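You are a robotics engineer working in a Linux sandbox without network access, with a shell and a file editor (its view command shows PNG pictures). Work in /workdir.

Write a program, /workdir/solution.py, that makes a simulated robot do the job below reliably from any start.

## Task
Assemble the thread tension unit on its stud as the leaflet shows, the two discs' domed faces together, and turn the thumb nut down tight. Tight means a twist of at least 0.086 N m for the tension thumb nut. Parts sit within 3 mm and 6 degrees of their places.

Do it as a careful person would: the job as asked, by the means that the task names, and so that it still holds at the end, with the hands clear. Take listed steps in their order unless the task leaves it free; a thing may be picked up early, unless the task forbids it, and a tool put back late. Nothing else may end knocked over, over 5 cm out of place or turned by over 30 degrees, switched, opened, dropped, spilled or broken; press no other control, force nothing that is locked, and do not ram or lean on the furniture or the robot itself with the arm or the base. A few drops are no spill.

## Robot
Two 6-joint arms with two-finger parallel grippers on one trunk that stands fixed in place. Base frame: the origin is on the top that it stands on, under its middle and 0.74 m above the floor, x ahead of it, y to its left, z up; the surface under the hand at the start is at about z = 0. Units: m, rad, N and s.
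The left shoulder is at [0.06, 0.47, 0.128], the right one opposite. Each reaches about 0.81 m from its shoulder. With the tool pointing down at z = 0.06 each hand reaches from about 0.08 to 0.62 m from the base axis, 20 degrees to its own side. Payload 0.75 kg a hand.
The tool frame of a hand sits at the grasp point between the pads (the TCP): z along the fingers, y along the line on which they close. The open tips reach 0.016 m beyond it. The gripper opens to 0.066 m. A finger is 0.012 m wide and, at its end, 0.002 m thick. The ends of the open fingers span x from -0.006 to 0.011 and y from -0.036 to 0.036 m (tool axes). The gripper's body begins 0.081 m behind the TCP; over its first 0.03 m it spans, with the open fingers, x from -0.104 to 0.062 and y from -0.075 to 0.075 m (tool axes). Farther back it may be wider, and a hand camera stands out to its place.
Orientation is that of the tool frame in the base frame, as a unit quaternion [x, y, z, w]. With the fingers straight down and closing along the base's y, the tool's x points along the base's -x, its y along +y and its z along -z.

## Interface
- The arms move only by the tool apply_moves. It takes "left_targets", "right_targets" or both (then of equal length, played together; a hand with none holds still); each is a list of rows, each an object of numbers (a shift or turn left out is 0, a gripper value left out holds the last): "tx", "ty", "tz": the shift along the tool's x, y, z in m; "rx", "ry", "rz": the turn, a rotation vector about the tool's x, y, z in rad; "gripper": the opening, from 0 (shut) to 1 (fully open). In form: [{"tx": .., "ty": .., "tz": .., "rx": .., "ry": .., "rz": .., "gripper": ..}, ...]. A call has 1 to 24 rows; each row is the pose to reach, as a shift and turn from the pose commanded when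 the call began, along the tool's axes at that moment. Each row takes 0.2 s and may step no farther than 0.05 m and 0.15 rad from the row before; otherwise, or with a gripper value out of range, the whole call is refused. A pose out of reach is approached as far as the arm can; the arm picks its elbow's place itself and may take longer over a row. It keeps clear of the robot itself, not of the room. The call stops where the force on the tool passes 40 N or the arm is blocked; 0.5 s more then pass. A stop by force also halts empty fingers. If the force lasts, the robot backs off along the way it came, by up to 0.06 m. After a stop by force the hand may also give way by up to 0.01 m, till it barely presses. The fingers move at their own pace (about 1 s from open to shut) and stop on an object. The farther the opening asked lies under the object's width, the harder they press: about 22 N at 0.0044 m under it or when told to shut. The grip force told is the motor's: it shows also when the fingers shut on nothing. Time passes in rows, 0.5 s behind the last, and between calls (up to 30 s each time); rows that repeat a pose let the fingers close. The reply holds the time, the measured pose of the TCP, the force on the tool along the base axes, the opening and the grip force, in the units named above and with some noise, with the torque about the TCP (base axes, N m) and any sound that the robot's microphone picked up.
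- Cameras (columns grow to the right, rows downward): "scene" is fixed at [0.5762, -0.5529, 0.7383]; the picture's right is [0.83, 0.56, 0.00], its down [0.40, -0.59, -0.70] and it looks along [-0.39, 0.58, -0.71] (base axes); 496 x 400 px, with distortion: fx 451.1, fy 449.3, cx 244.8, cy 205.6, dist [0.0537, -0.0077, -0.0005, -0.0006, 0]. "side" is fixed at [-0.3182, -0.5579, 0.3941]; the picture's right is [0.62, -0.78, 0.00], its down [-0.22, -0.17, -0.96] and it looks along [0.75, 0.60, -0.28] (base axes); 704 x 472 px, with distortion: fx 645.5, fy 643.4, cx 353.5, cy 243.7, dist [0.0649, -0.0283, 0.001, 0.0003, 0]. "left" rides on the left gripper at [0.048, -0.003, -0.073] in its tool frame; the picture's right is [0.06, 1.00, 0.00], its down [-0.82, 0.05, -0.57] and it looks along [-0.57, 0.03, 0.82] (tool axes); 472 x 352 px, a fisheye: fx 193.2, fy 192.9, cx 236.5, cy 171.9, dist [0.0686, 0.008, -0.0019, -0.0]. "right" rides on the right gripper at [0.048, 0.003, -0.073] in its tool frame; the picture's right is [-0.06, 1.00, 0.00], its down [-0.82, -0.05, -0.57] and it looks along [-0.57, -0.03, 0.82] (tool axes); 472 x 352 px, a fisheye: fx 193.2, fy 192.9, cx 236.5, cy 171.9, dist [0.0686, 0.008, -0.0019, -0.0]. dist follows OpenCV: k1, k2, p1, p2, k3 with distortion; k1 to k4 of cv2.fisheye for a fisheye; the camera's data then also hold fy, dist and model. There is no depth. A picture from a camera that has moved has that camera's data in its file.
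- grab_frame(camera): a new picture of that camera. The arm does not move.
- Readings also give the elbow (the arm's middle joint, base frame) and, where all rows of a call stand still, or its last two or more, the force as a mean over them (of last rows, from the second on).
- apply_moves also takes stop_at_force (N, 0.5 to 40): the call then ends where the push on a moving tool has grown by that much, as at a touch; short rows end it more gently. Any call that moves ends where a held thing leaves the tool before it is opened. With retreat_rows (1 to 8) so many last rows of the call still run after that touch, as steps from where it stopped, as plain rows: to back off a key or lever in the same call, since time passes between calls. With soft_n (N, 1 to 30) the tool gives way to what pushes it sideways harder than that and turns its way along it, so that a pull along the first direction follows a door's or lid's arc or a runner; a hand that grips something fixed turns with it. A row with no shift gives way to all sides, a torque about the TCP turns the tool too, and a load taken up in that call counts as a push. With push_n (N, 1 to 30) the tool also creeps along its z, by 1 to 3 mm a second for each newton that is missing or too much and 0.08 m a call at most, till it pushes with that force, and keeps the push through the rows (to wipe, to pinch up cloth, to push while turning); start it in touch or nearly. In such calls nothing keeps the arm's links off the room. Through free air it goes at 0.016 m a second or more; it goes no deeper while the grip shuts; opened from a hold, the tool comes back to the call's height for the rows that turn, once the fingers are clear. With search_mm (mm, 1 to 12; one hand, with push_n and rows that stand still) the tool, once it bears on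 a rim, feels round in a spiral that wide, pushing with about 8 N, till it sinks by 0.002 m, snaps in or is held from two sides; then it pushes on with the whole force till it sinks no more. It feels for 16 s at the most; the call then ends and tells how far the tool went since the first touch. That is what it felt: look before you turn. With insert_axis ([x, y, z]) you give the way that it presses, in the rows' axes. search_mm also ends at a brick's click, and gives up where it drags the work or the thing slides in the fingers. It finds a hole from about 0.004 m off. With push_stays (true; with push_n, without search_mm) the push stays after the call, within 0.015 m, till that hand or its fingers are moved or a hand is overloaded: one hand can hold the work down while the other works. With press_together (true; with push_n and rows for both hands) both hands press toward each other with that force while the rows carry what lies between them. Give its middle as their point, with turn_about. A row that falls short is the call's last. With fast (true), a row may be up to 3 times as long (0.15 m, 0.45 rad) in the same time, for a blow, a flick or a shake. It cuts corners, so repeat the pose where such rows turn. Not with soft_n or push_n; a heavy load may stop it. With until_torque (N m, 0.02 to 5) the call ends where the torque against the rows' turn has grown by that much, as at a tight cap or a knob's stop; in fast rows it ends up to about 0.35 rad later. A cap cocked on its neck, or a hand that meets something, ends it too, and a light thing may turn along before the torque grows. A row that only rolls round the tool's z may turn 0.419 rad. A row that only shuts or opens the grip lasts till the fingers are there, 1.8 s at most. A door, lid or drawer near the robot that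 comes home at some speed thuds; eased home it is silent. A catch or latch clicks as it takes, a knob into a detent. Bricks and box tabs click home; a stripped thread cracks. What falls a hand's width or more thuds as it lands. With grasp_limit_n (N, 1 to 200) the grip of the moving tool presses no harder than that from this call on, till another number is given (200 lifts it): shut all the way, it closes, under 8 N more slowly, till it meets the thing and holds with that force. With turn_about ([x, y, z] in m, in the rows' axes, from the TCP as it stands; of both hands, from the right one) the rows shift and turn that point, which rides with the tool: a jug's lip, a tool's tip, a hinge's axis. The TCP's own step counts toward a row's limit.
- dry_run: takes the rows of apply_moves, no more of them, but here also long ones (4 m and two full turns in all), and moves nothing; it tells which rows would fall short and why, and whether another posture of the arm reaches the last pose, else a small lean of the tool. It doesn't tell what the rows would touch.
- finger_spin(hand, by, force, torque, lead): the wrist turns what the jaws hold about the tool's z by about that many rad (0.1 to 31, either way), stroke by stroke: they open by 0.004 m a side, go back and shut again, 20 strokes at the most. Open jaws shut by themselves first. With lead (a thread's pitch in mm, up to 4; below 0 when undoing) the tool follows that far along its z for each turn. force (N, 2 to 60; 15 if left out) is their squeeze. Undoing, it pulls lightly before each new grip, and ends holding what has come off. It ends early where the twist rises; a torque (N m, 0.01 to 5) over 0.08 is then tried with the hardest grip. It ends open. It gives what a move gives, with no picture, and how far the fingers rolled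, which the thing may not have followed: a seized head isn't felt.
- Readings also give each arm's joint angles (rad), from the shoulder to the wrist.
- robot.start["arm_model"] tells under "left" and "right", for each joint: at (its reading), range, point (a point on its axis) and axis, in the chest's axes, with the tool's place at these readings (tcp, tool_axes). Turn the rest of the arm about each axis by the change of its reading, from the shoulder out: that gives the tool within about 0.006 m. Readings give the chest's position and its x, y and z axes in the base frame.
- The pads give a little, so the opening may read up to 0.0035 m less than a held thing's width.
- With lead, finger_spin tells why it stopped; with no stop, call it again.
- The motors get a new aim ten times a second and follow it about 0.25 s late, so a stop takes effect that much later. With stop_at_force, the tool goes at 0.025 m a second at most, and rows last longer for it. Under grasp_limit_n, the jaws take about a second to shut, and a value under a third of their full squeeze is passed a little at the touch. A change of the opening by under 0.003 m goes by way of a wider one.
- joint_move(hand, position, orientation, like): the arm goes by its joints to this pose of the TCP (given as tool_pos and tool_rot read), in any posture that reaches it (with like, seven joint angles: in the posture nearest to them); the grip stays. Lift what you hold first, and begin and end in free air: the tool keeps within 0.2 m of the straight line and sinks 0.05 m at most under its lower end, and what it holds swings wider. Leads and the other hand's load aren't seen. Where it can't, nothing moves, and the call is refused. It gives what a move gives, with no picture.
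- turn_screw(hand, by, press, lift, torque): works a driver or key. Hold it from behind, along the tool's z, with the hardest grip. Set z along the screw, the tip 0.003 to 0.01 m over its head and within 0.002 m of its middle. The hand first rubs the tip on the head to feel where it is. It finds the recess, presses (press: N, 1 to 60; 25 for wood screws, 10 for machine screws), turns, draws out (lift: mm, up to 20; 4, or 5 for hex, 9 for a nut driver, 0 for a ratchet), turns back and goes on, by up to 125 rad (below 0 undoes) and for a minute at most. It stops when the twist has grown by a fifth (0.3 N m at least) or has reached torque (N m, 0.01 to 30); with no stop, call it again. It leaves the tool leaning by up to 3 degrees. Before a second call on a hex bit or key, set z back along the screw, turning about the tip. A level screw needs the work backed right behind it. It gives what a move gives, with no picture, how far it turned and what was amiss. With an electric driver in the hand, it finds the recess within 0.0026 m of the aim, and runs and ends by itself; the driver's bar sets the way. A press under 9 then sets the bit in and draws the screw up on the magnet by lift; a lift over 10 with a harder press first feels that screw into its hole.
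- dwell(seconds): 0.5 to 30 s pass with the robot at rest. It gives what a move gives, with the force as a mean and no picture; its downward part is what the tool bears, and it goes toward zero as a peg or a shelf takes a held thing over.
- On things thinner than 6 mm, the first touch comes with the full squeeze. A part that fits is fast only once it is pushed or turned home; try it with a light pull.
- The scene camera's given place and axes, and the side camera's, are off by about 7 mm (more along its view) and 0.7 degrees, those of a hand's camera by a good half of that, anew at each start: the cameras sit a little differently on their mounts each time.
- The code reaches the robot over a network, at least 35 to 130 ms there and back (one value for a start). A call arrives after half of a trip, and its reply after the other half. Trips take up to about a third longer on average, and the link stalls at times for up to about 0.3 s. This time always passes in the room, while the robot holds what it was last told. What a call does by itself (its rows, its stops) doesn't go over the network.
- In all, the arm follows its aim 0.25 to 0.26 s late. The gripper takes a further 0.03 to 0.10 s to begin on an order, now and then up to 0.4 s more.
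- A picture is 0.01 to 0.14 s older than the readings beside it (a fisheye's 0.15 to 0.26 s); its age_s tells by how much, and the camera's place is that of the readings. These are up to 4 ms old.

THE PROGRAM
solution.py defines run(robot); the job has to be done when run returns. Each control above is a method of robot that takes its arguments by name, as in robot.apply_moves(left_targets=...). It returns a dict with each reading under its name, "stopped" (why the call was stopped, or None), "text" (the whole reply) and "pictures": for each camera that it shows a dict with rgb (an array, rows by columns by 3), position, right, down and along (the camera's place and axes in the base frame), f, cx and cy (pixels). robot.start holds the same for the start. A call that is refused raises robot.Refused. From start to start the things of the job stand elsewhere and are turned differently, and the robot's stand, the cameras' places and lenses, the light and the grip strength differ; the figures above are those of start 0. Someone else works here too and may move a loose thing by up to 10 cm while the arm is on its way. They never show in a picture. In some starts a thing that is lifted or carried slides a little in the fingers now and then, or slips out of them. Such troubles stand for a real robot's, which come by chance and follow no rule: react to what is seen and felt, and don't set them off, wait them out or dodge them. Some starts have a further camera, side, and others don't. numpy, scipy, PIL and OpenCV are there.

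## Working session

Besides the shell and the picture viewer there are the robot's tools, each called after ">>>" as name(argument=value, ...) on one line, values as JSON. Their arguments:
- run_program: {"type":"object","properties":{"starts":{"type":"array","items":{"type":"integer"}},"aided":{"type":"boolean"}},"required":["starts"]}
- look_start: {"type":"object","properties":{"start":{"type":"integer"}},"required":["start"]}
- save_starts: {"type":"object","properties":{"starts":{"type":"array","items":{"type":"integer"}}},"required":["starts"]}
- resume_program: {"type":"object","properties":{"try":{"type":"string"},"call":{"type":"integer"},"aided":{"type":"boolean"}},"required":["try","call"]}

Start 0 reads:
time: 0.0
left_tool_pos: [0.3434, 0.0873, 0.2328]
left_tool_rot: [0.0, 1.0, 0.005, -0.003]
left_ft_force: [0.6, 0.0, -0.1]
left_wrist_torque: [0.02, -0.01, -0.02]
left_width: 0.0659
left_gripper_force: 0.1
left_joint angles: [0.934, 0.454, 0.0, 0.913, 0.0, 1.789, 0.932]
left_elbow: [0.1678, 0.3189, 0.371]
right_tool_pos: [0.3105, -0.171, 0.2661]
right_tool_rot: [0.0, 1.0, -0.004, -0.003]
right_ft_force: [0.0, -0.6, -0.4]
right_wrist_torque: [-0.03, 0.04, 0.0]
right_width: 0.0661
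right_gripper_force: 0.0
right_joint angles: [0.874, 0.122, 0.0, 1.292, -0.002, 1.74, 0.873]
right_elbow: [0.1221, -0.396, 0.4166]
chest position: [-0.0, 0.0002, 0.1281]
chest axes: [[1.0, 0.0004, 0.0], [-0.0004, 1.0, 0.0], [0.0, 0.0, 1.0]]
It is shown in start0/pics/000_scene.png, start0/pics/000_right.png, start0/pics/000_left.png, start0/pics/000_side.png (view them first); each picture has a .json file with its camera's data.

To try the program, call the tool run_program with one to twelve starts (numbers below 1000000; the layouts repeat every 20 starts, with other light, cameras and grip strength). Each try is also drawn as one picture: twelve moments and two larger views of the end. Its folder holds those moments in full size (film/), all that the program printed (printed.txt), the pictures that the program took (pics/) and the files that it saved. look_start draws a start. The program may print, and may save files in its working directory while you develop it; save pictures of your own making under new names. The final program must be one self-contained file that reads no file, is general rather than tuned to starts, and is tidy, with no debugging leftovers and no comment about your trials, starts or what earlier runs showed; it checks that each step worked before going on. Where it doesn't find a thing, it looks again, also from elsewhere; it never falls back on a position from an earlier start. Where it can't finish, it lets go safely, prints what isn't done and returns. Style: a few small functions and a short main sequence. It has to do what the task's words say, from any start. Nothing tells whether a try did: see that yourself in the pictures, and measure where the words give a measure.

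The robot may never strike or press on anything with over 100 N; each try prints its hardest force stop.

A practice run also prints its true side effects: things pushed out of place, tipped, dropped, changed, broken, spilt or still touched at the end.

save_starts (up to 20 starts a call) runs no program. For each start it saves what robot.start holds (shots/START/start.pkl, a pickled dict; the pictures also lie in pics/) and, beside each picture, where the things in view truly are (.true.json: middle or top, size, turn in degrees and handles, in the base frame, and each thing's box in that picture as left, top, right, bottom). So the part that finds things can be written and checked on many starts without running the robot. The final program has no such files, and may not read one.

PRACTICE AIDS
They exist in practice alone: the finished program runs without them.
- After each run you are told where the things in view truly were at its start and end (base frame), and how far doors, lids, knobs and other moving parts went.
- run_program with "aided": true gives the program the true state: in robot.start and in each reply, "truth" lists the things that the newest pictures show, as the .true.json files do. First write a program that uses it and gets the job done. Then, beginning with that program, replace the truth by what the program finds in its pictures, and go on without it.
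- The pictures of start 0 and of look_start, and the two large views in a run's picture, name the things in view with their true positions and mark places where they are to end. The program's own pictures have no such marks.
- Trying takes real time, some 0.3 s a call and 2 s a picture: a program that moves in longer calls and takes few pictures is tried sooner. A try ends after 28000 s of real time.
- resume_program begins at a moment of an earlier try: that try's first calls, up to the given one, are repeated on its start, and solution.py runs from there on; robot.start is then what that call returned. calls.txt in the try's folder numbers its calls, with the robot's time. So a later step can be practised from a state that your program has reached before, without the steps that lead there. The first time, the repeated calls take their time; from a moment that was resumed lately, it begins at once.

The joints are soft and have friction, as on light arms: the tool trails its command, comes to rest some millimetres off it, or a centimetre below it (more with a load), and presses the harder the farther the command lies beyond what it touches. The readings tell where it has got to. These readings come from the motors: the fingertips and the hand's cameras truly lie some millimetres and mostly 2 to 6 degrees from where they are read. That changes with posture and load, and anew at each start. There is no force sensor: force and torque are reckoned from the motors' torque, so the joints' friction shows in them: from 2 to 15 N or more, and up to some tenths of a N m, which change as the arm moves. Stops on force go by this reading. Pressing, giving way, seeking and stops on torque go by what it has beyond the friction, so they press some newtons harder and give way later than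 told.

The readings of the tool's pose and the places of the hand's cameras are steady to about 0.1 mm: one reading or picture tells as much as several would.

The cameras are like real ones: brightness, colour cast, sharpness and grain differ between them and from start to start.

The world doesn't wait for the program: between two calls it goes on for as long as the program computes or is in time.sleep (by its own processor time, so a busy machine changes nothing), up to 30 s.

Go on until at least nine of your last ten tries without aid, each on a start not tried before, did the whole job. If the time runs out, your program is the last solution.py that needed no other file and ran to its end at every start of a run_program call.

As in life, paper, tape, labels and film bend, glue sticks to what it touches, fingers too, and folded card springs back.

```bash
cd /workdir; ls -laR . | head -60; cat start0/pics/*.json; nproc; python3 -c "import cv2, numpy, scipy; print(cv2.__version__, numpy.__version__, scipy.__version__)"
```

```text
.:
total 16
drwxr-xr-x  4 agent agent 4096 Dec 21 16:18 .
drwxr-xr-x 22 root  root  4096 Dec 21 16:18 ..
drwxr-xr-x  2 agent agent 4096 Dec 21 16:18 pics
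drwxr-xr-x  3 agent agent 4096 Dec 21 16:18 start0

./pics:
total 8
drwxr-xr-x 2 agent agent 4096 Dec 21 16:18 .
drwxr-xr-x 4 agent agent 4096 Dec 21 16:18 ..

./start0:
total 12
drwxr-xr-x 3 agent agent 4096 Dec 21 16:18 .
drwxr-xr-x 4 agent agent 4096 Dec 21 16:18 ..
drwxr-xr-x 2 agent agent 4096 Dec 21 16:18 pics

./start0/pics:
total 1176
drwxr-xr-x 2 agent agent   4096 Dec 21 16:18 .
drwxr-xr-x 3 agent agent   4096 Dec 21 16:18 ..
-rw-r--r-- 1 agent agent    271 Jan  1  1970 000_left.json
-rw-r--r-- 1 agent agent 227918 Jan  1  1970 000_left.png
-rw-r--r-- 1 agent agent    274 Jan  1  1970 000_right.json
-rw-r--r-- 1 agent agent 220239 Jan  1  1970 000_right.png
-rw-r--r-- 1 agent agent    278 Jan  1  1970 000_scene.json
-rw-r--r-- 1 agent agent 294967 Jan  1  1970 000_scene.png
-rw-r--r-- 1 agent agent    277 Jan  1  1970 000_side.json
-rw-r--r-- 1 agent agent 428869 Jan  1  1970 000_side.png
{"position": [0.2956, 0.0841, 0.3072], "right": [-0.0601, 0.9982, 0.0102], "down": [0.8203, 0.0435, 0.5702], "along": [0.5687, 0.0426, -0.8215], "f": 193.2, "cx": 236.5, "cy": 171.9, "fy": 192.9, "dist": [0.0686, 0.008, -0.0019, -0.0], "model": "fisheye", "age_s": 0.201}{"position": [0.2626, -0.1672, 0.3391], "right": [0.0586, 0.9982, -0.0101], "down": [0.8194, -0.0423, 0.5715], "along": [0.5701, -0.0418, -0.8205], "f": 193.2, "cx": 236.5, "cy": 171.9, "fy": 192.9, "dist": [0.0686, 0.008, -0.0019, -0.0], "model": "fisheye", "age_s": 0.221}{"position": [0.5762, -0.5529, 0.7383], "right": [0.8273, 0.5618, 0.0], "down": [0.4001, -0.5892, -0.7019], "along": [-0.3943, 0.5807, -0.7122], "f": 451.1, "cx": 244.8, "cy": 205.6, "fy": 449.3, "dist": [0.0537, -0.0077, -0.0005, -0.0006, 0], "model": "radial", "age_s": 0.103}{"position": [-0.3182, -0.5579, 0.3941], "right": [0.6231, -0.7822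, 0.0], "down": [-0.2188, -0.1743, -0.9601], "along": [0.7509, 0.5982, -0.2798], "f": 645.5, "cx": 353.5, "cy": 243.7, "fy": 643.4, "dist": [0.0649, -0.0283, 0.001, 0.0003, 0], "model": "radial", "age_s": 0.094}2
4.12.0 2.3.5 1.16.1
```

View /workdir/start0/pics/000_scene.png

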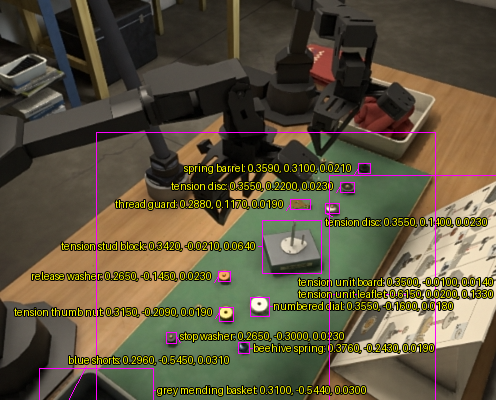

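View /workdir/start0/pics/000_right.png

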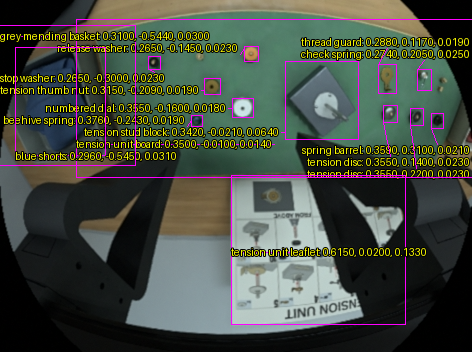

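View /workdir/start0/pics/000_left.png

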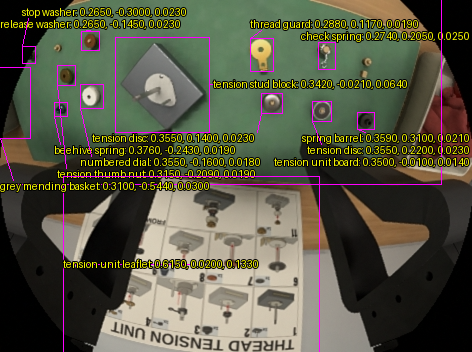

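View /workdir/start0/pics/000_side.png

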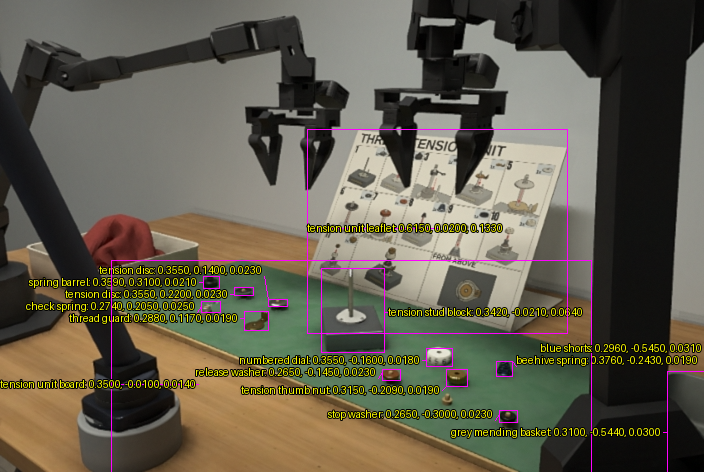

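>>> save_starts(starts=[0,1,2,3,4,5,6,7,8,9,10,11,12,13,14,15,16,17,18,19])

```text
shots/0: start.pkl, pics/000_scene.true.json, pics/000_right.true.json, pics/000_left.true.json, pics/000_side.true.json
shots/1: start.pkl, pics/000_scene.true.json, pics/000_right.true.json, pics/000_left.true.json, pics/000_side.true.json
shots/2: start.pkl, pics/000_scene.true.json, pics/000_right.true.json, pics/000_left.true.json, pics/000_side.true.json
shots/3: start.pkl, pics/000_scene.true.json, pics/000_right.true.json, pics/000_left.true.json, pics/000_side.true.json
shots/4: start.pkl, pics/000_scene.true.json, pics/000_right.true.json, pics/000_left.true.json, pics/000_side.true.json
shots/5: start.pkl, pics/000_scene.true.json, pics/000_right.true.json, pics/000_left.true.json, pics/000_side.true.json
shots/6: start.pkl, pics/000_scene.true.json, pics/000_right.true.json, pics/000_left.true.json, pics/000_side.true.json
shots/7: start.pkl, pics/000_scene.true.json, pics/000_right.true.json, pics/000_left.true.json, pics/000_side.true.json
shots/8: start.pkl, pics/000_scene.true.json, pics/000_right.true.json, pics/000_left.true.json, pics/000_side.true.json
shots/9: start.pkl, pics/000_scene.true.json, pics/000_right.true.json, pics/000_left.true.json, pics/000_side.true.json
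shots/10: start.pkl, pics/000_scene.true.json, pics/000_right.true.json, pics/000_left.true.json, pics/000_side.true.json
shots/11: start.pkl, pics/000_scene.true.json, pics/000_right.true.json, pics/000_left.true.json, pics/000_side.true.json
shots/12: start.pkl, pics/000_scene.true.json, pics/000_right.true.json, pics/000_left.true.json, pics/000_side.true.json
shots/13: start.pkl, pics/000_scene.true.json, pics/000_right.true.json, pics/000_left.true.json, pics/000_side.true.json
shots/14: start.pkl, pics/000_scene.true.json, pics/000_right.true.json, pics/000_left.true.json, pics/000_side.true.json
shots/15: start.pkl, pics/000_scene.true.json, pics/000_right.true.json, pics/000_left.true.json, pics/000_side.true.json
shots/16: start.pkl, pics/000_scene.true.json, pics/000_right.true.json, pics/000_left.true.json, pics/000_side.true.json
shots/17: start.pkl, pics/000_scene.true.json, pics/000_right.true.json, pics/000_left.true.json, pics/000_side.true.json
shots/18: start.pkl, pics/000_scene.true.json, pics/000_right.true.json, pics/000_left.true.json, pics/000_side.true.json
shots/19: start.pkl, pics/000_scene.true.json, pics/000_right.true.json, pics/000_left.true.json, pics/000_side.true.json
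```

```bash
cd /workdir; ls -R shots/0; cat shots/0/pics/000_scene.true.json; echo; python3 -c "
import pickle
s=pickle.load(open('shots/0/start.pkl','rb'))
for k,v in s.items():
    if k=='pictures':
        for c,p in v.items(): print(c,{a:(b if a!='rgb' else b.shape) for a,b in p.items()})
    else: print(k,v)
"
```

```text
shots/0:
pics
start.pkl

shots/0/pics:
000_left.json
000_left.png
000_left.true.json
000_right.json
000_right.png
000_right.true.json
000_scene.json
000_scene.png
000_scene.true.json
000_side.json
000_side.png
000_side.true.json
{"time_s": 0.0, "things": [{"name": "tension stud block", "centre": [0.342, -0.021, 0.064], "size": [0.1, 0.08, 0.104], "yaw": 45.0, "tilt": 0, "foot_top_z": [0.012, 0.116], "box": [262, 220, 321, 273]}, {"name": "spring barrel", "centre": [0.359, 0.31, 0.021], "size": [0.026, 0.026, 0.018], "yaw": -114.0, "tilt": 0, "foot_top_z": [0.012, 0.03], "box": [358, 163, 370, 173]}, {"name": "check spring", "centre": [0.274, 0.205, 0.025], "size": [0.035, 0.016, 0.008], "yaw": 0.0, "tilt": 0, "foot_top_z": [0.021, 0.029]}, {"name": "thread guard", "centre": [0.288, 0.117, 0.019], "size": [0.045, 0.03, 0.013], "yaw": 15.0, "tilt": 0, "foot_top_z": [0.012, 0.025], "box": [290, 199, 310, 209]}, {"name": "tension disc", "centre": [0.355, 0.14, 0.023], "size": [0.03, 0.03, 0.004], "yaw": -90.0, "tilt": 0, "foot_top_z": [0.021, 0.025], "box": [325, 203, 339, 213]}, {"name": "tension disc", "centre": [0.355, 0.22, 0.023], "size": [0.03, 0.03, 0.004], "yaw": -90.0, "tilt": 180, "foot_top_z": [0.021, 0.025], "box": [340, 182, 354, 192]}, {"name": "release washer", "centre": [0.265, -0.145, 0.023], "size": [0.022, 0.022, 0.004], "yaw": -90.0, "tilt": 0, "foot_top_z": [0.021, 0.025], "box": [218, 271, 230, 281]}, {"name": "beehive spring",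 "centre": [0.376, -0.243, 0.019], "size": [0.021, 0.021, 0.014], "yaw": -127.0, "tilt": 0, "foot_top_z": [0.012, 0.026], "box": [238, 342, 249, 353]}, {"name": "stop washer", "centre": [0.265, -0.3, 0.023], "size": [0.018, 0.018, 0.004], "yaw": -90.0, "tilt": 0, "foot_top_z": [0.021, 0.025], "box": [166, 332, 176, 343]}, {"name": "numbered dial", "centre": [0.355, -0.16, 0.018], "size": [0.035, 0.035, 0.012], "yaw": -90.0, "tilt": 0, "foot_top_z": [0.012, 0.024], "box": [250, 297, 269, 316]}, {"name": "tension thumb nut", "centre": [0.315, -0.209, 0.019], "size": [0.025, 0.025, 0.013], "yaw": 16.0, "tilt": 0, "foot_top_z": [0.012, 0.025], "box": [219, 307, 233, 321]}, {"name": "tension unit board", "centre": [0.35, -0.01, 0.014], "size": [0.8, 0.31, 0.027], "yaw": -90.0, "tilt": 0, "foot_top_z": [0.0, 0.027], "box": [96, 132, 435, 414]}, {"name": "tension unit leaflet", "centre": [0.615, 0.02, 0.133], "size": [0.42, 0.193, 0.265], "yaw": -92.0, "tilt": 0, "foot_top_z": [0.0, 0.265], "box": [329, 175, 510, 415]}, {"name": "blue shorts", "centre": [0.296, -0.545, 0.031], "corners": [[0.227, -0.623, 0.015], [0.408, -0.613, 0.02], [0.361, -0.471, 0.011], [0.242, -0.45, 0.042]], "top_z": 0.086, "box": [68, 400, 105, 414]}, {"name": "grey mending basket", "centre": [0.31, -0.544, 0.03], "size": [0.25, 0.21, 0.06], "yaw": -90.0, "tilt": 0, "foot_top_z": [0.0, 0.06], "box": [39, 368, 153, 414]}]}
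stopped None
text time: 0.0
left_tool_pos: [0.3434, 0.0873, 0.2328]
left_tool_rot: [0.0, 1.0, 0.005, -0.003]
left_ft_force: [0.6, 0.0, -0.1]
left_wrist_torque: [0.02, -0.01, -0.02]
left_width: 0.0659
left_gripper_force: 0.1
left_joint angles: [0.934, 0.454, 0.0, 0.913, 0.0, 1.789, 0.932]
left_elbow: [0.1678, 0.3189, 0.371]
right_tool_pos: [0.3105, -0.171, 0.2661]
right_tool_rot: [0.0, 1.0, -0.004, -0.003]
right_ft_force: [0.0, -0.6, -0.4]
right_wrist_torque: [-0.03, 0.04, 0.0]
right_width: 0.0661
right_gripper_force: 0.0
right_joint angles: [0.874, 0.122, 0.0, 1.292, -0.002, 1.74, 0.873]
right_elbow: [0.1221, -0.396, 0.4166]
chest position: [-0.0, 0.0002, 0.1281]
chest axes: [[1.0, 0.0004, 0.0], [-0.0004, 1.0, 0.0], [0.0, 0.0, 1.0]]
time 0.0
left_tool_pos [0.3434, 0.0873, 0.2328]
left_tool_rot [0.0, 1.0, 0.005, -0.003]
left_ft_force [0.6, 0.0, -0.1]
left_wrist_torque [0.02, -0.01, -0.02]
left_width 0.0659
left_gripper_force 0.1
left_joint angles [0.934, 0.454, 0.0, 0.913, 0.0, 1.789, 0.932]
left_elbow [0.1678, 0.3189, 0.371]
right_tool_pos [0.3105, -0.171, 0.2661]
right_tool_rot [0.0, 1.0, -0.004, -0.003]
right_ft_force [0.0, -0.6, -0.4]
right_wrist_torque [-0.03, 0.04, 0.0]
right_width 0.0661
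right_gripper_force 0.0
right_joint angles [0.874, 0.122, 0.0, 1.292, -0.002, 1.74, 0.873]
right_elbow [0.1221, -0.396, 0.4166]
chest position [-0.0, 0.0002, 0.1281]
chest axes [[1.0, 0.0004, 0.0], [-0.0004, 1.0, 0.0], [0.0, 0.0, 1.0]]
scene {'position': array([ 0.5762, -0.5529,  0.7383]), 'right': array([0.8273, 0.5618, 0.    ]), 'down': array([ 0.4001, -0.5892, -0.7019]), 'along': array([-0.3943,  0.5807, -0.7122]), 'f': 451.1, 'cx': 244.8, 'cy': 205.6, 'fy': 449.3, 'dist': array([ 0.0537, -0.0077, -0.0005, -0.0006,  0.    ]), 'model': 'radial', 'age_s': 0.103, 'rgb': (400, 496, 3)}
right {'position': array([ 0.2626, -0.1672,  0.3391]), 'right': array([ 0.0586,  0.9982, -0.0101]), 'down': array([ 0.8194, -0.0423,  0.5715]), 'along': array([ 0.5701, -0.0418, -0.8205]), 'f': 193.2, 'cx': 236.5, 'cy': 171.9, 'fy': 192.9, 'dist': array([ 0.0686,  0.008 , -0.0019, -0.    ]), 'model': 'fisheye', 'age_s': 0.221, 'rgb': (352, 472, 3)}
left {'position': array([0.2956, 0.0841, 0.3072]), 'right': array([-0.0601,  0.9982,  0.0102]), 'down': array([0.8203, 0.0435, 0.5702]), 'along': array([ 0.5687,  0.0426, -0.8215]), 'f': 193.2, 'cx': 236.5, 'cy': 171.9, 'fy': 192.9, 'dist': array([ 0.0686,  0.008 , -0.0019, -0.    ]), 'model': 'fisheye', 'age_s': 0.201, 'rgb': (352, 472, 3)}
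side {'position': array([-0.3182, -0.5579,  0.3941]), 'right': array([ 0.6231, -0.7822,  0.    ]), 'down': array([-0.2188, -0.1743, -0.9601]), 'along': array([ 0.7509,  0.5982, -0.2798]), 'f': 645.5, 'cx': 353.5, 'cy': 243.7, 'fy': 643.4, 'dist': array([ 0.0649, -0.0283,  0.001 ,  0.0003,  0.    ]), 'model': 'radial', 'age_s': 0.094, 'rgb': (472, 704, 3)}
arm_model {'left': {'at': [0.93358, 0.45396, 0.0, 0.91263, 0.00052, 1.78844, 0.93218], 'range': [[-3.05433, 3.05433], [-1.81514, 1.22173], [0.0, 0.0], [0.03491, 3.10669], [-3.05433, 3.05433], [-1.8326, 2.19911], [-3.05433, 3.05433]], 'point': [[0.06, 0.47, -0.048], [0.06, 0.47, 0.0], [0.06, 0.47, 0.0], [0.1701, 0.3213, 0.2435], [0.2866, 0.1639, 0.2841], [0.3449, 0.0852, 0.3044], [0.344, 0.0862, 0.1996]], 'axis': [[0.0, 0.0, -1.0], [0.8037, 0.595, 0.0], [0.0, 0.0, 0.0], [0.8037, 0.595, 0.0], [-0.5827, 0.787, -0.2028], [0.8038, 0.5949, -0.0005], [0.0084, -0.0104, 0.9999]], 'slides': [False, False, False, False, False, False, False], 'tcp': [0.3433, 0.0872, 0.1047], 'tool_axes': [[-1.0, 0.0005, 0.0076], [0.0006, 0.9999, 0.0104], [-0.0076, 0.0104, -0.9999]]}, 'right': {'at': [0.87424, 0.12217, 0.0, 1.29102, -0.00105, 1.73957, 0.87319], 'range': [[-3.05433, 3.05433], [-1.81514, 1.22173], [0.0, 0.0], [0.03491, 3.10669], [-3.05433, 3.05433], [-1.8326, 2.19911], [-3.05433, 3.05433]], 'point': [[0.06, -0.47, -0.048], [0.06, -0.47, 0.0], [0.06, -0.47, 0.0], [0.1214, -0.3966, 0.2905], [0.2481, -0.2451, 0.3219], [0.3115, -0.1693, 0.3376], [0.3108, -0.1703, 0.2329]], 'axis': [[0.0, 0.0, 1.0], [-0.7671, 0.6416, 0.0], [0.0, 0.0, 0.0], [-0.7671, 0.6416, 0.0], [0.6336, 0.7576, 0.157], [-0.767, 0.6417, -0.001], [-0.0064, -0.0092, -0.9999]], 'slides': [False, False, False, False, False, False, False], 'tcp': [0.3103, -0.1712, 0.1379], 'tool_axes':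 [[-1.0, -0.0001, 0.0056], [-0.0002, 1.0, -0.0092], [-0.0056, -0.0092, -0.9999]]}}
```

```bash
cd /workdir; python3 -c "
import json,glob,pickle
for s in range(20):
    d={}
    for f in glob.glob(f'shots/{s}/pics/*.true.json'):
        for t in json.load(open(f))['things']:
            d[(t['name'],tuple(t['centre']))]=t
    st=pickle.load(open(f'shots/{s}/start.pkl','rb'))
    print('---',s,list(st['pictures']), st['left_tool_pos'],st['right_tool_pos'],st['chest position'],st['pictures']['scene']['position'])
    for k in sorted(d):
        t=d[k]; print('   ',t['name'],t['centre'],t.get('size'),t.get('yaw'),t.get('tilt'),t.get('foot_top_z'))
" | head -230
```

```text
--- 0 ['scene', 'right', 'left', 'side'] [0.3434, 0.0873, 0.2328] [0.3105, -0.171, 0.2661] [-0.0, 0.0002, 0.1281] [ 0.5762 -0.5529  0.7383]
    beehive spring [0.376, -0.243, 0.019] [0.021, 0.021, 0.014] -127.0 0 [0.012, 0.026]
    blue shorts [0.296, -0.545, 0.031] None None None None
    check spring [0.274, 0.205, 0.025] [0.035, 0.016, 0.008] 0.0 0 [0.021, 0.029]
    grey mending basket [0.31, -0.544, 0.03] [0.25, 0.21, 0.06] -90.0 0 [0.0, 0.06]
    numbered dial [0.355, -0.16, 0.018] [0.035, 0.035, 0.012] -90.0 0 [0.012, 0.024]
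    release washer [0.265, -0.145, 0.023] [0.022, 0.022, 0.004] -90.0 0 [0.021, 0.025]
    spring barrel [0.359, 0.31, 0.021] [0.026, 0.026, 0.018] -114.0 0 [0.012, 0.03]
    stop washer [0.265, -0.3, 0.023] [0.018, 0.018, 0.004] -90.0 0 [0.021, 0.025]
    tension disc [0.355, 0.14, 0.023] [0.03, 0.03, 0.004] -90.0 0 [0.021, 0.025]
    tension disc [0.355, 0.22, 0.023] [0.03, 0.03, 0.004] -90.0 180 [0.021, 0.025]
    tension stud block [0.342, -0.021, 0.064] [0.1, 0.08, 0.104] 45.0 0 [0.012, 0.116]
    tension thumb nut [0.315, -0.209, 0.019] [0.025, 0.025, 0.013] 16.0 0 [0.012, 0.025]
    tension unit board [0.35, -0.01, 0.014] [0.8, 0.31, 0.027] -90.0 0 [0.0, 0.027]
    tension unit leaflet [0.615, 0.02, 0.133] [0.42, 0.193, 0.265] -92.0 0 [0.0, 0.265]
    thread guard [0.288, 0.117, 0.019] [0.045, 0.03, 0.013] 15.0 0 [0.012, 0.025]
--- 1 ['scene', 'right', 'left', 'side'] [0.3315, 0.1253, 0.2335] [0.3181, -0.156, 0.2725] [0.0001, 0.0001, 0.1281] [-0.3274 -0.6593  0.9804]
    beehive spring [0.441, -0.148, 0.019] [0.021, 0.021, 0.014] 45.0 0 [0.012, 0.026]
    check spring [0.274, 0.205, 0.025] [0.035, 0.016, 0.008] 0.0 0 [0.021, 0.029]
    numbered dial [0.355, -0.16, 0.018] [0.035, 0.035, 0.012] -90.0 0 [0.012, 0.024]
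    red t-shirt [0.315, 0.525, 0.036] None None None None
    release washer [0.265, -0.145, 0.023] [0.022, 0.022, 0.004] -90.0 0 [0.021, 0.025]
    spring barrel [0.306, 0.267, 0.021] [0.026, 0.026, 0.018] 131.0 0 [0.012, 0.03]
    stop washer [0.265, -0.3, 0.023] [0.018, 0.018, 0.004] -90.0 0 [0.021, 0.025]
    tension disc [0.355, 0.14, 0.023] [0.03, 0.03, 0.004] -90.0 0 [0.021, 0.025]
    tension disc [0.355, 0.22, 0.023] [0.03, 0.03, 0.004] -90.0 180 [0.021, 0.025]
    tension stud block [0.317, 0.028, 0.064] [0.1, 0.08, 0.104] 122.0 0 [0.012, 0.116]
    tension thumb nut [0.204, -0.146, 0.019] [0.025, 0.025, 0.013] 28.0 0 [0.012, 0.025]
    tension unit board [0.35, -0.01, 0.014] [0.8, 0.31, 0.027] -90.0 0 [0.0, 0.027]
    tension unit leaflet [0.605, -0.01, 0.133] [0.42, 0.193, 0.265] -90.0 0 [0.0, 0.265]
    thread guard [0.18, 0.018, 0.014] [0.045, 0.03, 0.013] 6.0 19 [0.0, 0.028]
--- 2 ['scene', 'right', 'left', 'side'] [0.3187, 0.1542, 0.2346] [0.3286, -0.1308, 0.2337] [0.0002, 0.0001, 0.128] [-0.1652 -0.4694  0.7516]
    beehive spring [0.356, -0.118, 0.019] [0.021, 0.021, 0.014] -92.0 0 [0.012, 0.026]
    check spring [0.274, 0.205, 0.025] [0.035, 0.016, 0.008] 0.0 0 [0.021, 0.029]
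    cream mending basket [0.31, 0.524, 0.03] [0.25, 0.21, 0.06] -90.0 0 [0.0, 0.06]
    numbered dial [0.355, -0.16, 0.018] [0.035, 0.035, 0.012] -90.0 0 [0.012, 0.024]
    red t-shirt [0.315, 0.526, 0.036] None None None None
    release washer [0.265, -0.145, 0.023] [0.022, 0.022, 0.004] -90.0 0 [0.021, 0.025]
    spring barrel [0.42, 0.147, 0.021] [0.026, 0.026, 0.018] -115.0 0 [0.012, 0.03]
    stop washer [0.265, -0.3, 0.023] [0.018, 0.018, 0.004] -90.0 0 [0.021, 0.025]
    tension disc [0.355, 0.14, 0.023] [0.03, 0.03, 0.004] -90.0 0 [0.021, 0.025]
    tension disc [0.355, 0.22, 0.023] [0.03, 0.03, 0.004] -90.0 180 [0.021, 0.025]
    tension stud block [0.268, 0.015, 0.064] [0.1, 0.08, 0.104] -79.0 0 [0.012, 0.116]
    tension thumb nut [0.396, -0.008, 0.019] [0.025, 0.025, 0.013] 76.0 0 [0.012, 0.025]
    tension unit board [0.35, -0.01, 0.014] [0.8, 0.31, 0.027] -90.0 0 [0.0, 0.027]
    tension unit leaflet [0.616, 0.001, 0.133] [0.42, 0.193, 0.265] -90.0 0 [0.0, 0.265]
    thread guard [0.237, 0.355, 0.019] [0.045, 0.03, 0.013] -163.0 0 [0.012, 0.025]
--- 3 ['scene', 'right', 'left', 'side'] [0.2794, 0.0793, 0.273] [0.3266, -0.1361, 0.2338] [0.0, 0.0, 0.1281] [0.4201 0.5512 0.7279]
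    beehive spring [0.205, -0.065, 0.019] [0.021, 0.021, 0.014] -75.0 0 [0.012, 0.026]
    check spring [0.274, 0.205, 0.025] [0.035, 0.016, 0.008] 0.0 0 [0.021, 0.029]
    numbered dial [0.355, -0.16, 0.018] [0.035, 0.035, 0.012] -90.0 0 [0.012, 0.024]
    release washer [0.265, -0.145, 0.023] [0.022, 0.022, 0.004] -90.0 0 [0.021, 0.025]
    spring barrel [0.211, 0.031, 0.021] [0.026, 0.026, 0.018] -117.0 0 [0.012, 0.03]
    stop washer [0.265, -0.3, 0.023] [0.018, 0.018, 0.004] -90.0 0 [0.021, 0.025]
    tension disc [0.355, 0.14, 0.023] [0.03, 0.03, 0.004] -90.0 0 [0.021, 0.025]
    tension disc [0.355, 0.22, 0.023] [0.03, 0.03, 0.004] -90.0 180 [0.021, 0.025]
    tension stud block [0.403, 0.053, 0.064] [0.1, 0.08, 0.104] 178.0 0 [0.012, 0.116]
    tension thumb nut [0.3, -0.092, 0.019] [0.025, 0.025, 0.013] 6.0 0 [0.012, 0.025]
    tension unit board [0.35, -0.01, 0.014] [0.8, 0.31, 0.027] -90.0 0 [0.0, 0.027]
    tension unit leaflet [0.605, -0.01, 0.133] [0.42, 0.193, 0.265] -90.0 0 [0.0, 0.265]
    thread guard [0.184, 0.213, 0.013] [0.045, 0.03, 0.013] -115.0 28 [-0.004, 0.03]
--- 4 ['scene', 'right', 'left', 'side'] [0.3367, 0.1098, 0.2332] [0.3187, -0.1549, 0.2338] [0.0001, -0.0, 0.128] [-0.1698  0.4387  0.7216]
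    beehive spring [0.42, -0.297, 0.019] [0.021, 0.021, 0.014] 102.0 0 [0.012, 0.026]
    blue shorts [0.296, -0.545, 0.031] None None None None
    check spring [0.274, 0.205, 0.025] [0.035, 0.016, 0.008] 0.0 0 [0.021, 0.029]
    grey mending basket [0.31, -0.544, 0.03] [0.25, 0.21, 0.06] -90.0 0 [0.0, 0.06]
    numbered dial [0.355, -0.16, 0.018] [0.035, 0.035, 0.012] -90.0 0 [0.012, 0.024]
    release washer [0.265, -0.145, 0.023] [0.022, 0.022, 0.004] -90.0 0 [0.021, 0.025]
    spring barrel [0.298, 0.078, 0.021] [0.026, 0.026, 0.018] 125.0 0 [0.012, 0.03]
    stop washer [0.265, -0.3, 0.023] [0.018, 0.018, 0.004] -90.0 0 [0.021, 0.025]
    tension disc [0.355, 0.14, 0.023] [0.03, 0.03, 0.004] -90.0 0 [0.021, 0.025]
    tension disc [0.355, 0.22, 0.023] [0.03, 0.03, 0.004] -90.0 180 [0.021, 0.025]
    tension stud block [0.379, 0.022, 0.064] [0.1, 0.08, 0.104] -80.0 0 [0.012, 0.116]
    tension thumb nut [0.225, -0.16, 0.019] [0.025, 0.025, 0.013] -110.0 0 [0.012, 0.025]
    tension unit board [0.35, -0.01, 0.014] [0.8, 0.31, 0.027] -90.0 0 [0.0, 0.027]
    tension unit leaflet [0.613, 0.027, 0.133] [0.42, 0.193, 0.265] -92.0 0 [0.0, 0.265]
    thread guard [0.096, 0.237, 0.007] [0.045, 0.03, 0.013] -143.0 0 [0.0, 0.013]
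--- 5 ['scene', 'right', 'left', 'side'] [0.3445, 0.0833, 0.2581] [0.3218, -0.1483, 0.234] [-0.0, -0.0, 0.128] [-0.1702 -0.469   0.7365]
    beehive spring [0.165, 0.063, 0.007] [0.021, 0.021, 0.014] 130.0 180 [0.0, 0.014]
    blue shorts [0.296, -0.545, 0.031] None None None None
    check spring [0.274, 0.205, 0.025] [0.035, 0.016, 0.008] 0.0 0 [0.021, 0.029]
    numbered dial [0.355, -0.16, 0.018] [0.035, 0.035, 0.012] -90.0 0 [0.012, 0.024]
    release washer [0.265, -0.145, 0.023] [0.022, 0.022, 0.004] -90.0 0 [0.021, 0.025]
    spring barrel [0.213, 0.188, 0.021] [0.026, 0.026, 0.018] -152.0 0 [0.012, 0.03]
    stop washer [0.265, -0.3, 0.023] [0.018, 0.018, 0.004] -90.0 0 [0.021, 0.025]
    tension disc [0.355, 0.14, 0.023] [0.03, 0.03, 0.004] -90.0 0 [0.021, 0.025]
    tension disc [0.355, 0.22, 0.023] [0.03, 0.03, 0.004] -90.0 180 [0.021, 0.025]
    tension stud block [0.449, 0.012, 0.064] [0.1, 0.08, 0.104] -94.0 0 [0.012, 0.116]
    tension thumb nut [0.436, -0.142, 0.019] [0.025, 0.025, 0.013] -86.0 0 [0.012, 0.025]
    tension unit board [0.35, -0.01, 0.014] [0.8, 0.31, 0.027] -90.0 0 [0.0, 0.027]
    tension unit leaflet [0.609, 0.077, 0.133] [0.42, 0.193, 0.265] -90.0 0 [0.0, 0.265]
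    thread guard [0.2, 0.322, 0.019] [0.045, 0.03, 0.013] -61.0 0 [0.012, 0.025]
--- 6 ['scene', 'right', 'left', 'side'] [0.324, 0.1444, 0.2858] [0.3134, -0.1648, 0.2346] [-0.0002, 0.0001, 0.1281] [ 0.1388 -0.7111  0.6351]
    beehive spring [0.266, 0.072, 0.019] [0.021, 0.021, 0.014] -137.0 0 [0.012, 0.026]
    blue shorts [0.296, -0.545, 0.031] None None None None
    check spring [0.274, 0.205, 0.025] [0.035, 0.016, 0.008] 0.0 0 [0.021, 0.029]
    grey mending basket [0.31, -0.544, 0.03] [0.25, 0.21, 0.06] -90.0 0 [0.0, 0.06]
    numbered dial [0.355, -0.16, 0.018] [0.035, 0.035, 0.012] -90.0 0 [0.012, 0.024]
    red t-shirt [0.315, 0.525, 0.036] None None None None
    release washer [0.265, -0.145, 0.023] [0.022, 0.022, 0.004] -90.0 0 [0.021, 0.025]
    spring barrel [0.169, -0.157, 0.01] [0.026, 0.026, 0.018] -160.0 134 [-0.007, 0.027]
    stop washer [0.265, -0.3, 0.023] [0.018, 0.018, 0.004] -90.0 0 [0.021, 0.025]
    tension disc [0.355, 0.14, 0.023] [0.03, 0.03, 0.004] -90.0 0 [0.021, 0.025]
    tension disc [0.355, 0.22, 0.023] [0.03, 0.03, 0.004] -90.0 180 [0.021, 0.025]
    tension stud block [0.424, -0.005, 0.064] [0.1, 0.08, 0.104] -92.0 0 [0.012, 0.116]
    tension thumb nut [0.248, -0.058, 0.019] [0.025, 0.025, 0.013] -171.0 0 [0.012, 0.025]
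    tension unit board [0.35, -0.01, 0.014] [0.8, 0.31, 0.027] -90.0 0 [0.0, 0.027]
    tension unit leaflet [0.617, 0.013, 0.133] [0.42, 0.193, 0.265] -88.0 0 [0.0, 0.265]
    thread guard [0.154, 0.086, 0.007] [0.045, 0.03, 0.013] 32.0 0 [0.0, 0.013]
--- 7 ['scene', 'right', 'left', 'side'] [0.2812, 0.0719, 0.2672] [0.3323, -0.2542, 0.2741] [0.0001, -0.0001, 0.1278] [-0.1766  0.505   0.5935]
    beehive spring [0.287, -0.358, 0.019] [0.021, 0.021, 0.014] -21.0 0 [0.012, 0.026]
    blue shorts [0.296, -0.545, 0.031] None None None None
    check spring [0.274, 0.205, 0.025] [0.035, 0.016, 0.008] 0.0 0 [0.021, 0.029]
    grey mending basket [0.31, -0.544, 0.03] [0.25, 0.21, 0.06] -90.0 0 [0.0, 0.06]
    numbered dial [0.355, -0.16, 0.018] [0.035, 0.035, 0.012] -90.0 0 [0.012, 0.024]
    release washer [0.265, -0.145, 0.023] [0.022, 0.022, 0.004] -90.0 0 [0.021, 0.025]
    spring barrel [0.366, 0.094, 0.021] [0.026, 0.026, 0.018] -43.0 0 [0.012, 0.03]
    stop washer [0.265, -0.3, 0.023] [0.018, 0.018, 0.004] -90.0 0 [0.021, 0.025]
    tension disc [0.355, 0.14, 0.023] [0.03, 0.03, 0.004] -90.0 0 [0.021, 0.025]
    tension disc [0.355, 0.22, 0.023] [0.03, 0.03, 0.004] -90.0 180 [0.021, 0.025]
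    tension stud block [0.213, -0.067, 0.064] [0.1, 0.08, 0.104] -165.0 0 [0.012, 0.116]
    tension thumb nut [0.389, -0.262, 0.019] [0.025, 0.025, 0.013] -152.0 0 [0.012, 0.025]
    tension unit board [0.35, -0.01, 0.014] [0.8, 0.31, 0.027] -90.0 0 [0.0, 0.027]
    tension unit leaflet [0.619, -0.02, 0.133] [0.42, 0.193, 0.265] -89.0 0 [0.0, 0.265]
    thread guard [0.371, 0.042, 0.019] [0.045, 0.03, 0.013] -4.0 0 [0.012, 0.025]
--- 8 ['scene', 'right', 'left', 'side'] [0.3221, 0.1475, 0.234] [0.3198, -0.1516, 0.2835] [0.0, -0.0001, 0.1279] [-0.1564 -0.529   0.6971]
    beehive spring [0.335, -0.041, 0.019] [0.021, 0.021, 0.014] 123.0 0 [0.012, 0.026]
    check spring [0.274, 0.205, 0.025] [0.035, 0.016, 0.008] 0.0 0 [0.021, 0.029]
    cream mending basket [0.31, 0.524, 0.03] [0.25, 0.21, 0.06] -90.0 0 [0.0, 0.06]
    numbered dial [0.355, -0.16, 0.018] [0.035, 0.035, 0.012] -90.0 0 [0.012, 0.024]
    red t-shirt [0.315, 0.526, 0.036] None None None None
    release washer [0.265, -0.145, 0.023] [0.022, 0.022, 0.004] -90.0 0 [0.021, 0.025]
    spring barrel [0.364, 0.091, 0.021] [0.026, 0.026, 0.018] -168.0 0 [0.012, 0.03]
    stop washer [0.265, -0.3, 0.023] [0.018, 0.018, 0.004] -90.0 0 [0.021, 0.025]
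    tension disc [0.355, 0.14, 0.023] [0.03, 0.03, 0.004] -90.0 0 [0.021, 0.025]
    tension disc [0.355, 0.22, 0.023] [0.03, 0.03, 0.004] -90.0 180 [0.021, 0.025]
    tension stud block [0.231, 0.036, 0.064] [0.1, 0.08, 0.104] 38.0 0 [0.012, 0.116]
    tension thumb nut [0.452, -0.03, 0.019] [0.025, 0.025, 0.013] -99.0 0 [0.012, 0.025]
    tension unit board [0.35, -0.01, 0.014] [0.8, 0.31, 0.027] -90.0 0 [0.0, 0.027]
    tension unit leaflet [0.615, 0.03, 0.133] [0.42, 0.193, 0.265] -89.0 0 [0.0, 0.265]
    thread guard [0.268, 0.314, 0.019] [0.045, 0.03, 0.013] -15.0 0 [0.012, 0.025]
--- 9 ['scene', 'right', 'left', 'side'] [0.2739, 0.0965, 0.2809] [0.3193, -0.1529, 0.2344] [0.0001, 0.0001, 0.1279] [0.4817 0.8474 0.9079]
    beehive spring [0.393, -0.085, 0.019] [0.021, 0.021, 0.014] -118.0 0 [0.012, 0.026]
    blue shorts [0.296, -0.545, 0.031] None None None None
    check spring [0.274, 0.205, 0.025] [0.035, 0.016, 0.008] 0.0 0 [0.021, 0.029]
    numbered dial [0.355, -0.16, 0.018] [0.035, 0.035, 0.012] -90.0 0 [0.012, 0.024]
    release washer [0.265, -0.145, 0.023] [0.022, 0.022, 0.004] -90.0 0 [0.021, 0.025]
    spring barrel [0.23, 0.072, 0.021] [0.026, 0.026, 0.018] -4.0 0 [0.012, 0.03]
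    stop washer [0.265, -0.3, 0.023] [0.018, 0.018, 0.004] -90.0 0 [0.021, 0.025]
    tension disc [0.355, 0.14, 0.023] [0.03, 0.03, 0.004] -90.0 0 [0.021, 0.025]
    tension disc [0.355, 0.22, 0.023] [0.03, 0.03, 0.004] -90.0 180 [0.021, 0.025]
    tension stud block [0.355, 0.02, 0.064] [0.1, 0.08, 0.104] -136.0 0 [0.012, 0.116]
    tension thumb nut [0.438, -0.177, 0.019] [0.025, 0.025, 0.013] -141.0 0 [0.012, 0.025]
    tension unit board [0.35, -0.01, 0.014] [0.8, 0.31, 0.027] -90.0 0 [0.0, 0.027]
    tension unit leaflet [0.605, -0.01, 0.133] [0.42, 0.193, 0.265] -90.0 0 [0.0, 0.265]
    thread guard [0.21, 0.195, 0.019] [0.045, 0.03, 0.013] 93.0 0 [0.012, 0.025]
--- 10 ['scene', 'right', 'left', 'side'] [0.3319, 0.1241, 0.2331] [0.3214, -0.1501, 0.2724] [0.0, 0.0001, 0.1282] [-0.0617 -0.4431  0.8193]
    beehive spring [0.197, -0.231, 0.019] [0.021, 0.021, 0.014] -134.0 0 [0.012, 0.026]
    check spring [0.274, 0.205, 0.025] [0.035, 0.016, 0.008] 0.0 0 [0.021, 0.029]
    numbered dial [0.355, -0.16, 0.018] [0.035, 0.035, 0.012] -90.0 0 [0.012, 0.024]
    red t-shirt [0.315, 0.525, 0.036] None None None None
    release washer [0.265, -0.145, 0.023] [0.022, 0.022, 0.004] -90.0 0 [0.021, 0.025]
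    spring barrel [0.368, -0.066, 0.021] [0.026, 0.026, 0.018] -89.0 0 [0.012, 0.03]
    stop washer [0.265, -0.3, 0.023] [0.018, 0.018, 0.004] -90.0 0 [0.021, 0.025]
    tension disc [0.355, 0.14, 0.023] [0.03, 0.03, 0.004] -90.0 0 [0.021, 0.025]
    tension disc [0.355, 0.22, 0.023] [0.03, 0.03, 0.004] -90.0 180 [0.021, 0.025]
    tension stud block [0.24, 0.044, 0.064] [0.1, 0.08, 0.104] -131.0 0 [0.012, 0.116]
    tension thumb nut [0.184, -0.166, 0.009] [0.025, 0.025, 0.013] 81.0 32 [-0.005, 0.024]
    tension unit board [0.35, -0.01, 0.014] [0.8, 0.31, 0.027] -90.0 0 [0.0, 0.027]
    tension unit leaflet [0.605, -0.01, 0.133] [0.42, 0.193, 0.265] -90.0 0 [0.0, 0.265]
    thread guard [0.339, 0.285, 0.019] [0.045, 0.03, 0.013] -140.0 0 [0.012, 0.025]
--- 11 ['scene', 'right', 'left', 'side'] [0.3489, 0.0631, 0.2327] [0.3769, -0.3286, 0.2665] [0.0001, 0.0, 0.1281] [ 0.0146 -0.4475  0.858 ]
    beehive spring [0.416, -0.237, 0.019] [0.021, 0.021, 0.014] -60.0 0 [0.012, 0.026]
    blue shorts [0.296, -0.545, 0.031] None None None None
    check spring [0.274, 0.205, 0.025] [0.035, 0.016, 0.008] 0.0 0 [0.021, 0.029]
    grey mending basket [0.31, -0.544, 0.03] [0.25, 0.21, 0.06] -90.0 0 [0.0, 0.06]
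    numbered dial [0.355, -0.16, 0.018] [0.035, 0.035, 0.012] -90.0 0 [0.012, 0.024]
    release washer [0.265, -0.145, 0.023] [0.022, 0.022, 0.004] -90.0 0 [0.021, 0.025]
    spring barrel [0.381, 0.307, 0.021] [0.026, 0.026, 0.018] -112.0 0 [0.012, 0.03]
    stop washer [0.265, -0.3, 0.023] [0.018, 0.018, 0.004] -90.0 0 [0.021, 0.025]
    tension disc [0.355, 0.14, 0.023] [0.03, 0.03, 0.004] -90.0 0 [0.021, 0.025]
    tension disc [0.355, 0.22, 0.023] [0.03, 0.03, 0.004] -90.0 180 [0.021, 0.025]
    tension stud block [0.208, -0.216, 0.064] [0.1, 0.08, 0.104] 8.0 0 [0.012, 0.116]
    tension thumb nut [0.327, 0.072, 0.019] [0.025, 0.025, 0.013] 163.0 0 [0.012, 0.025]
    tension unit board [0.35, -0.01, 0.014] [0.8, 0.31, 0.027] -90.0 0 [0.0, 0.027]
    tension unit leaflet [0.611, 0.013, 0.133] [0.42, 0.193, 0.265] -89.0 0 [0.0, 0.265]
    thread guard [0.112, 0.052, 0.007] [0.045, 0.03, 0.013] -34.0 0 [0.0, 0.013]
--- 12 ['scene', 'right', 'left', 'side'] [0.329, 0.1319, 0.2338] [0.3182, -0.1557, 0.2832] [-0.0001, 0.0, 0.1278] [-0.1327 -0.2447  1.2905]
    beehive spring [0.353, -0.24, 0.019] [0.021, 0.021, 0.014] 136.0 0 [0.012, 0.026]
    check spring [0.274, 0.205, 0.025] [0.035, 0.016, 0.008] 0.0 0 [0.021, 0.029]
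    cream mending basket [0.31, 0.524, 0.03] [0.25, 0.21, 0.06] -90.0 0 [0.0, 0.06]
    numbered dial [0.355, -0.16, 0.018] [0.035, 0.035, 0.012] -90.0 0 [0.012, 0.024]
    red t-shirt [0.315, 0.525, 0.036] None None None None
    release washer [0.265, -0.145, 0.023] [0.022, 0.022, 0.004] -90.0 0 [0.021, 0.025]
    spring barrel [0.383, 0.014, 0.021] [0.026, 0.026, 0.018] 122.0 0 [0.012, 0.03]
    stop washer [0.265, -0.3, 0.023] [0.018, 0.018, 0.004] -90.0 0 [0.021, 0.025]
    tension disc [0.355, 0.14, 0.023] [0.03, 0.03, 0.004] -90.0 0 [0.021, 0.025]
    tension disc [0.355, 0.22, 0.023] [0.03, 0.03, 0.004] -90.0 180 [0.021, 0.025]
    tension stud block [0.256, 0.031, 0.064] [0.1, 0.08, 0.104] 88.0 0 [0.012, 0.116]
    tension thumb nut [0.371, -0.04, 0.019] [0.025, 0.025, 0.013] 105.0 0 [0.012, 0.025]
    tension unit board [0.35, -0.01, 0.014] [0.8, 0.31, 0.027] -90.0 0 [0.0, 0.027]
    tension unit leaflet [0.614, -0.01, 0.133] [0.42, 0.193, 0.265] -90.0 0 [0.0, 0.265]
    thread guard [0.41, 0.288, 0.019] [0.045, 0.03, 0.013] -124.0 0 [0.012, 0.025]
--- 13 ['scene', 'right', 'left', 'side'] [0.3439, 0.0851, 0.232] [0.3255, -0.1405, 0.2752] [-0.0001, 0.0, 0.1279] [-0.1473 -0.5247  0.6894]
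    beehive spring [0.222, -0.212, 0.019] [0.021, 0.021, 0.014] 111.0 0 [0.012, 0.026]
    check spring [0.274, 0.205, 0.025] [0.035, 0.016, 0.008] 0.0 0 [0.021, 0.029]
    numbered dial [0.355, -0.16, 0.018] [0.035, 0.035, 0.012] -90.0 0 [0.012, 0.024]
    release washer [0.265, -0.145, 0.023] [0.022, 0.022, 0.004] -90.0 0 [0.021, 0.025]
    spring barrel [0.196, -0.106, 0.021] [0.026, 0.026, 0.018] 30.0 0 [0.012, 0.03]
    stop washer [0.265, -0.3, 0.023] [0.018, 0.018, 0.004] -90.0 0 [0.021, 0.025]
    tension disc [0.355, 0.14, 0.023] [0.03, 0.03, 0.004] -90.0 0 [0.021, 0.025]
    tension disc [0.355, 0.22, 0.023] [0.03, 0.03, 0.004] -90.0 180 [0.021, 0.025]
    tension stud block [0.341, -0.048, 0.064] [0.1, 0.08, 0.104] 100.0 0 [0.012, 0.116]
    tension thumb nut [0.256, -0.004, 0.019] [0.025, 0.025, 0.013] 50.0 0 [0.012, 0.025]
    tension unit board [0.35, -0.01, 0.014] [0.8, 0.31, 0.027] -90.0 0 [0.0, 0.027]
    tension unit leaflet [0.605, -0.01, 0.133] [0.42, 0.193, 0.265] -90.0 0 [0.0, 0.265]
    thread guard [0.13, 0.166, 0.007] [0.045, 0.03, 0.013] -36.0 0 [0.0, 0.013]
--- 14 ['scene', 'right', 'left', 'side'] [0.3338, 0.1185, 0.2332] [0.3135, -0.1649, 0.2341] [-0.0001, 0.0001, 0.128] [ 0.6017 -0.6056  0.6577]
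    beehive spring [0.414, -0.1, 0.019] [0.021, 0.021, 0.014] -49.0 0 [0.012, 0.026]
    blue shorts [0.296, -0.545, 0.031] None None None None
    check spring [0.274, 0.205, 0.025] [0.035, 0.016, 0.008] 0.0 0 [0.021, 0.029]
    grey mending basket [0.31, -0.544, 0.03] [0.25, 0.21, 0.06] -90.0 0 [0.0, 0.06]
    numbered dial [0.355, -0.16, 0.018] [0.035, 0.035, 0.012] -90.0 0 [0.012, 0.024]
    red t-shirt [0.315, 0.525, 0.036] None None None None
    release washer [0.265, -0.145, 0.023] [0.022, 0.022, 0.004] -90.0 0 [0.021, 0.025]
    spring barrel [0.38, 0.312, 0.021] [0.026, 0.026, 0.018] 176.0 0 [0.012, 0.03]
    stop washer [0.265, -0.3, 0.023] [0.018, 0.018, 0.004] -90.0 0 [0.021, 0.025]
    tension disc [0.355, 0.14, 0.023] [0.03, 0.03, 0.004] -90.0 0 [0.021, 0.025]
    tension disc [0.355, 0.22, 0.023] [0.03, 0.03, 0.004] -90.0 180 [0.021, 0.025]
    tension stud block [0.397, 0.045, 0.064] [0.1, 0.08, 0.104] -61.0 0 [0.012, 0.116]Exception ignored on flushing sys.stdout:
BrokenPipeError: [Errno 32] Broken pipe
```

```bash
cd /workdir; mkdir -p v; python3 -c "
import pickle,cv2,numpy as np
s=pickle.load(open('shots/0/start.pkl','rb'))
im=s['pictures']['side']['rgb'][120:340,300:580]
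cv2.imwrite('v/a.png',cv2.resize(im[...,::-1],None,fx=5,fy=5,interpolation=cv2.INTER_CUBIC))
im=s['pictures']['left']['rgb']
cv2.imwrite('v/b.png',cv2.resize(im[::-1,::-1,::-1],None,fx=3,fy=3,interpolation=cv2.INTER_CUBIC))
"
```

```text
(no output)
```

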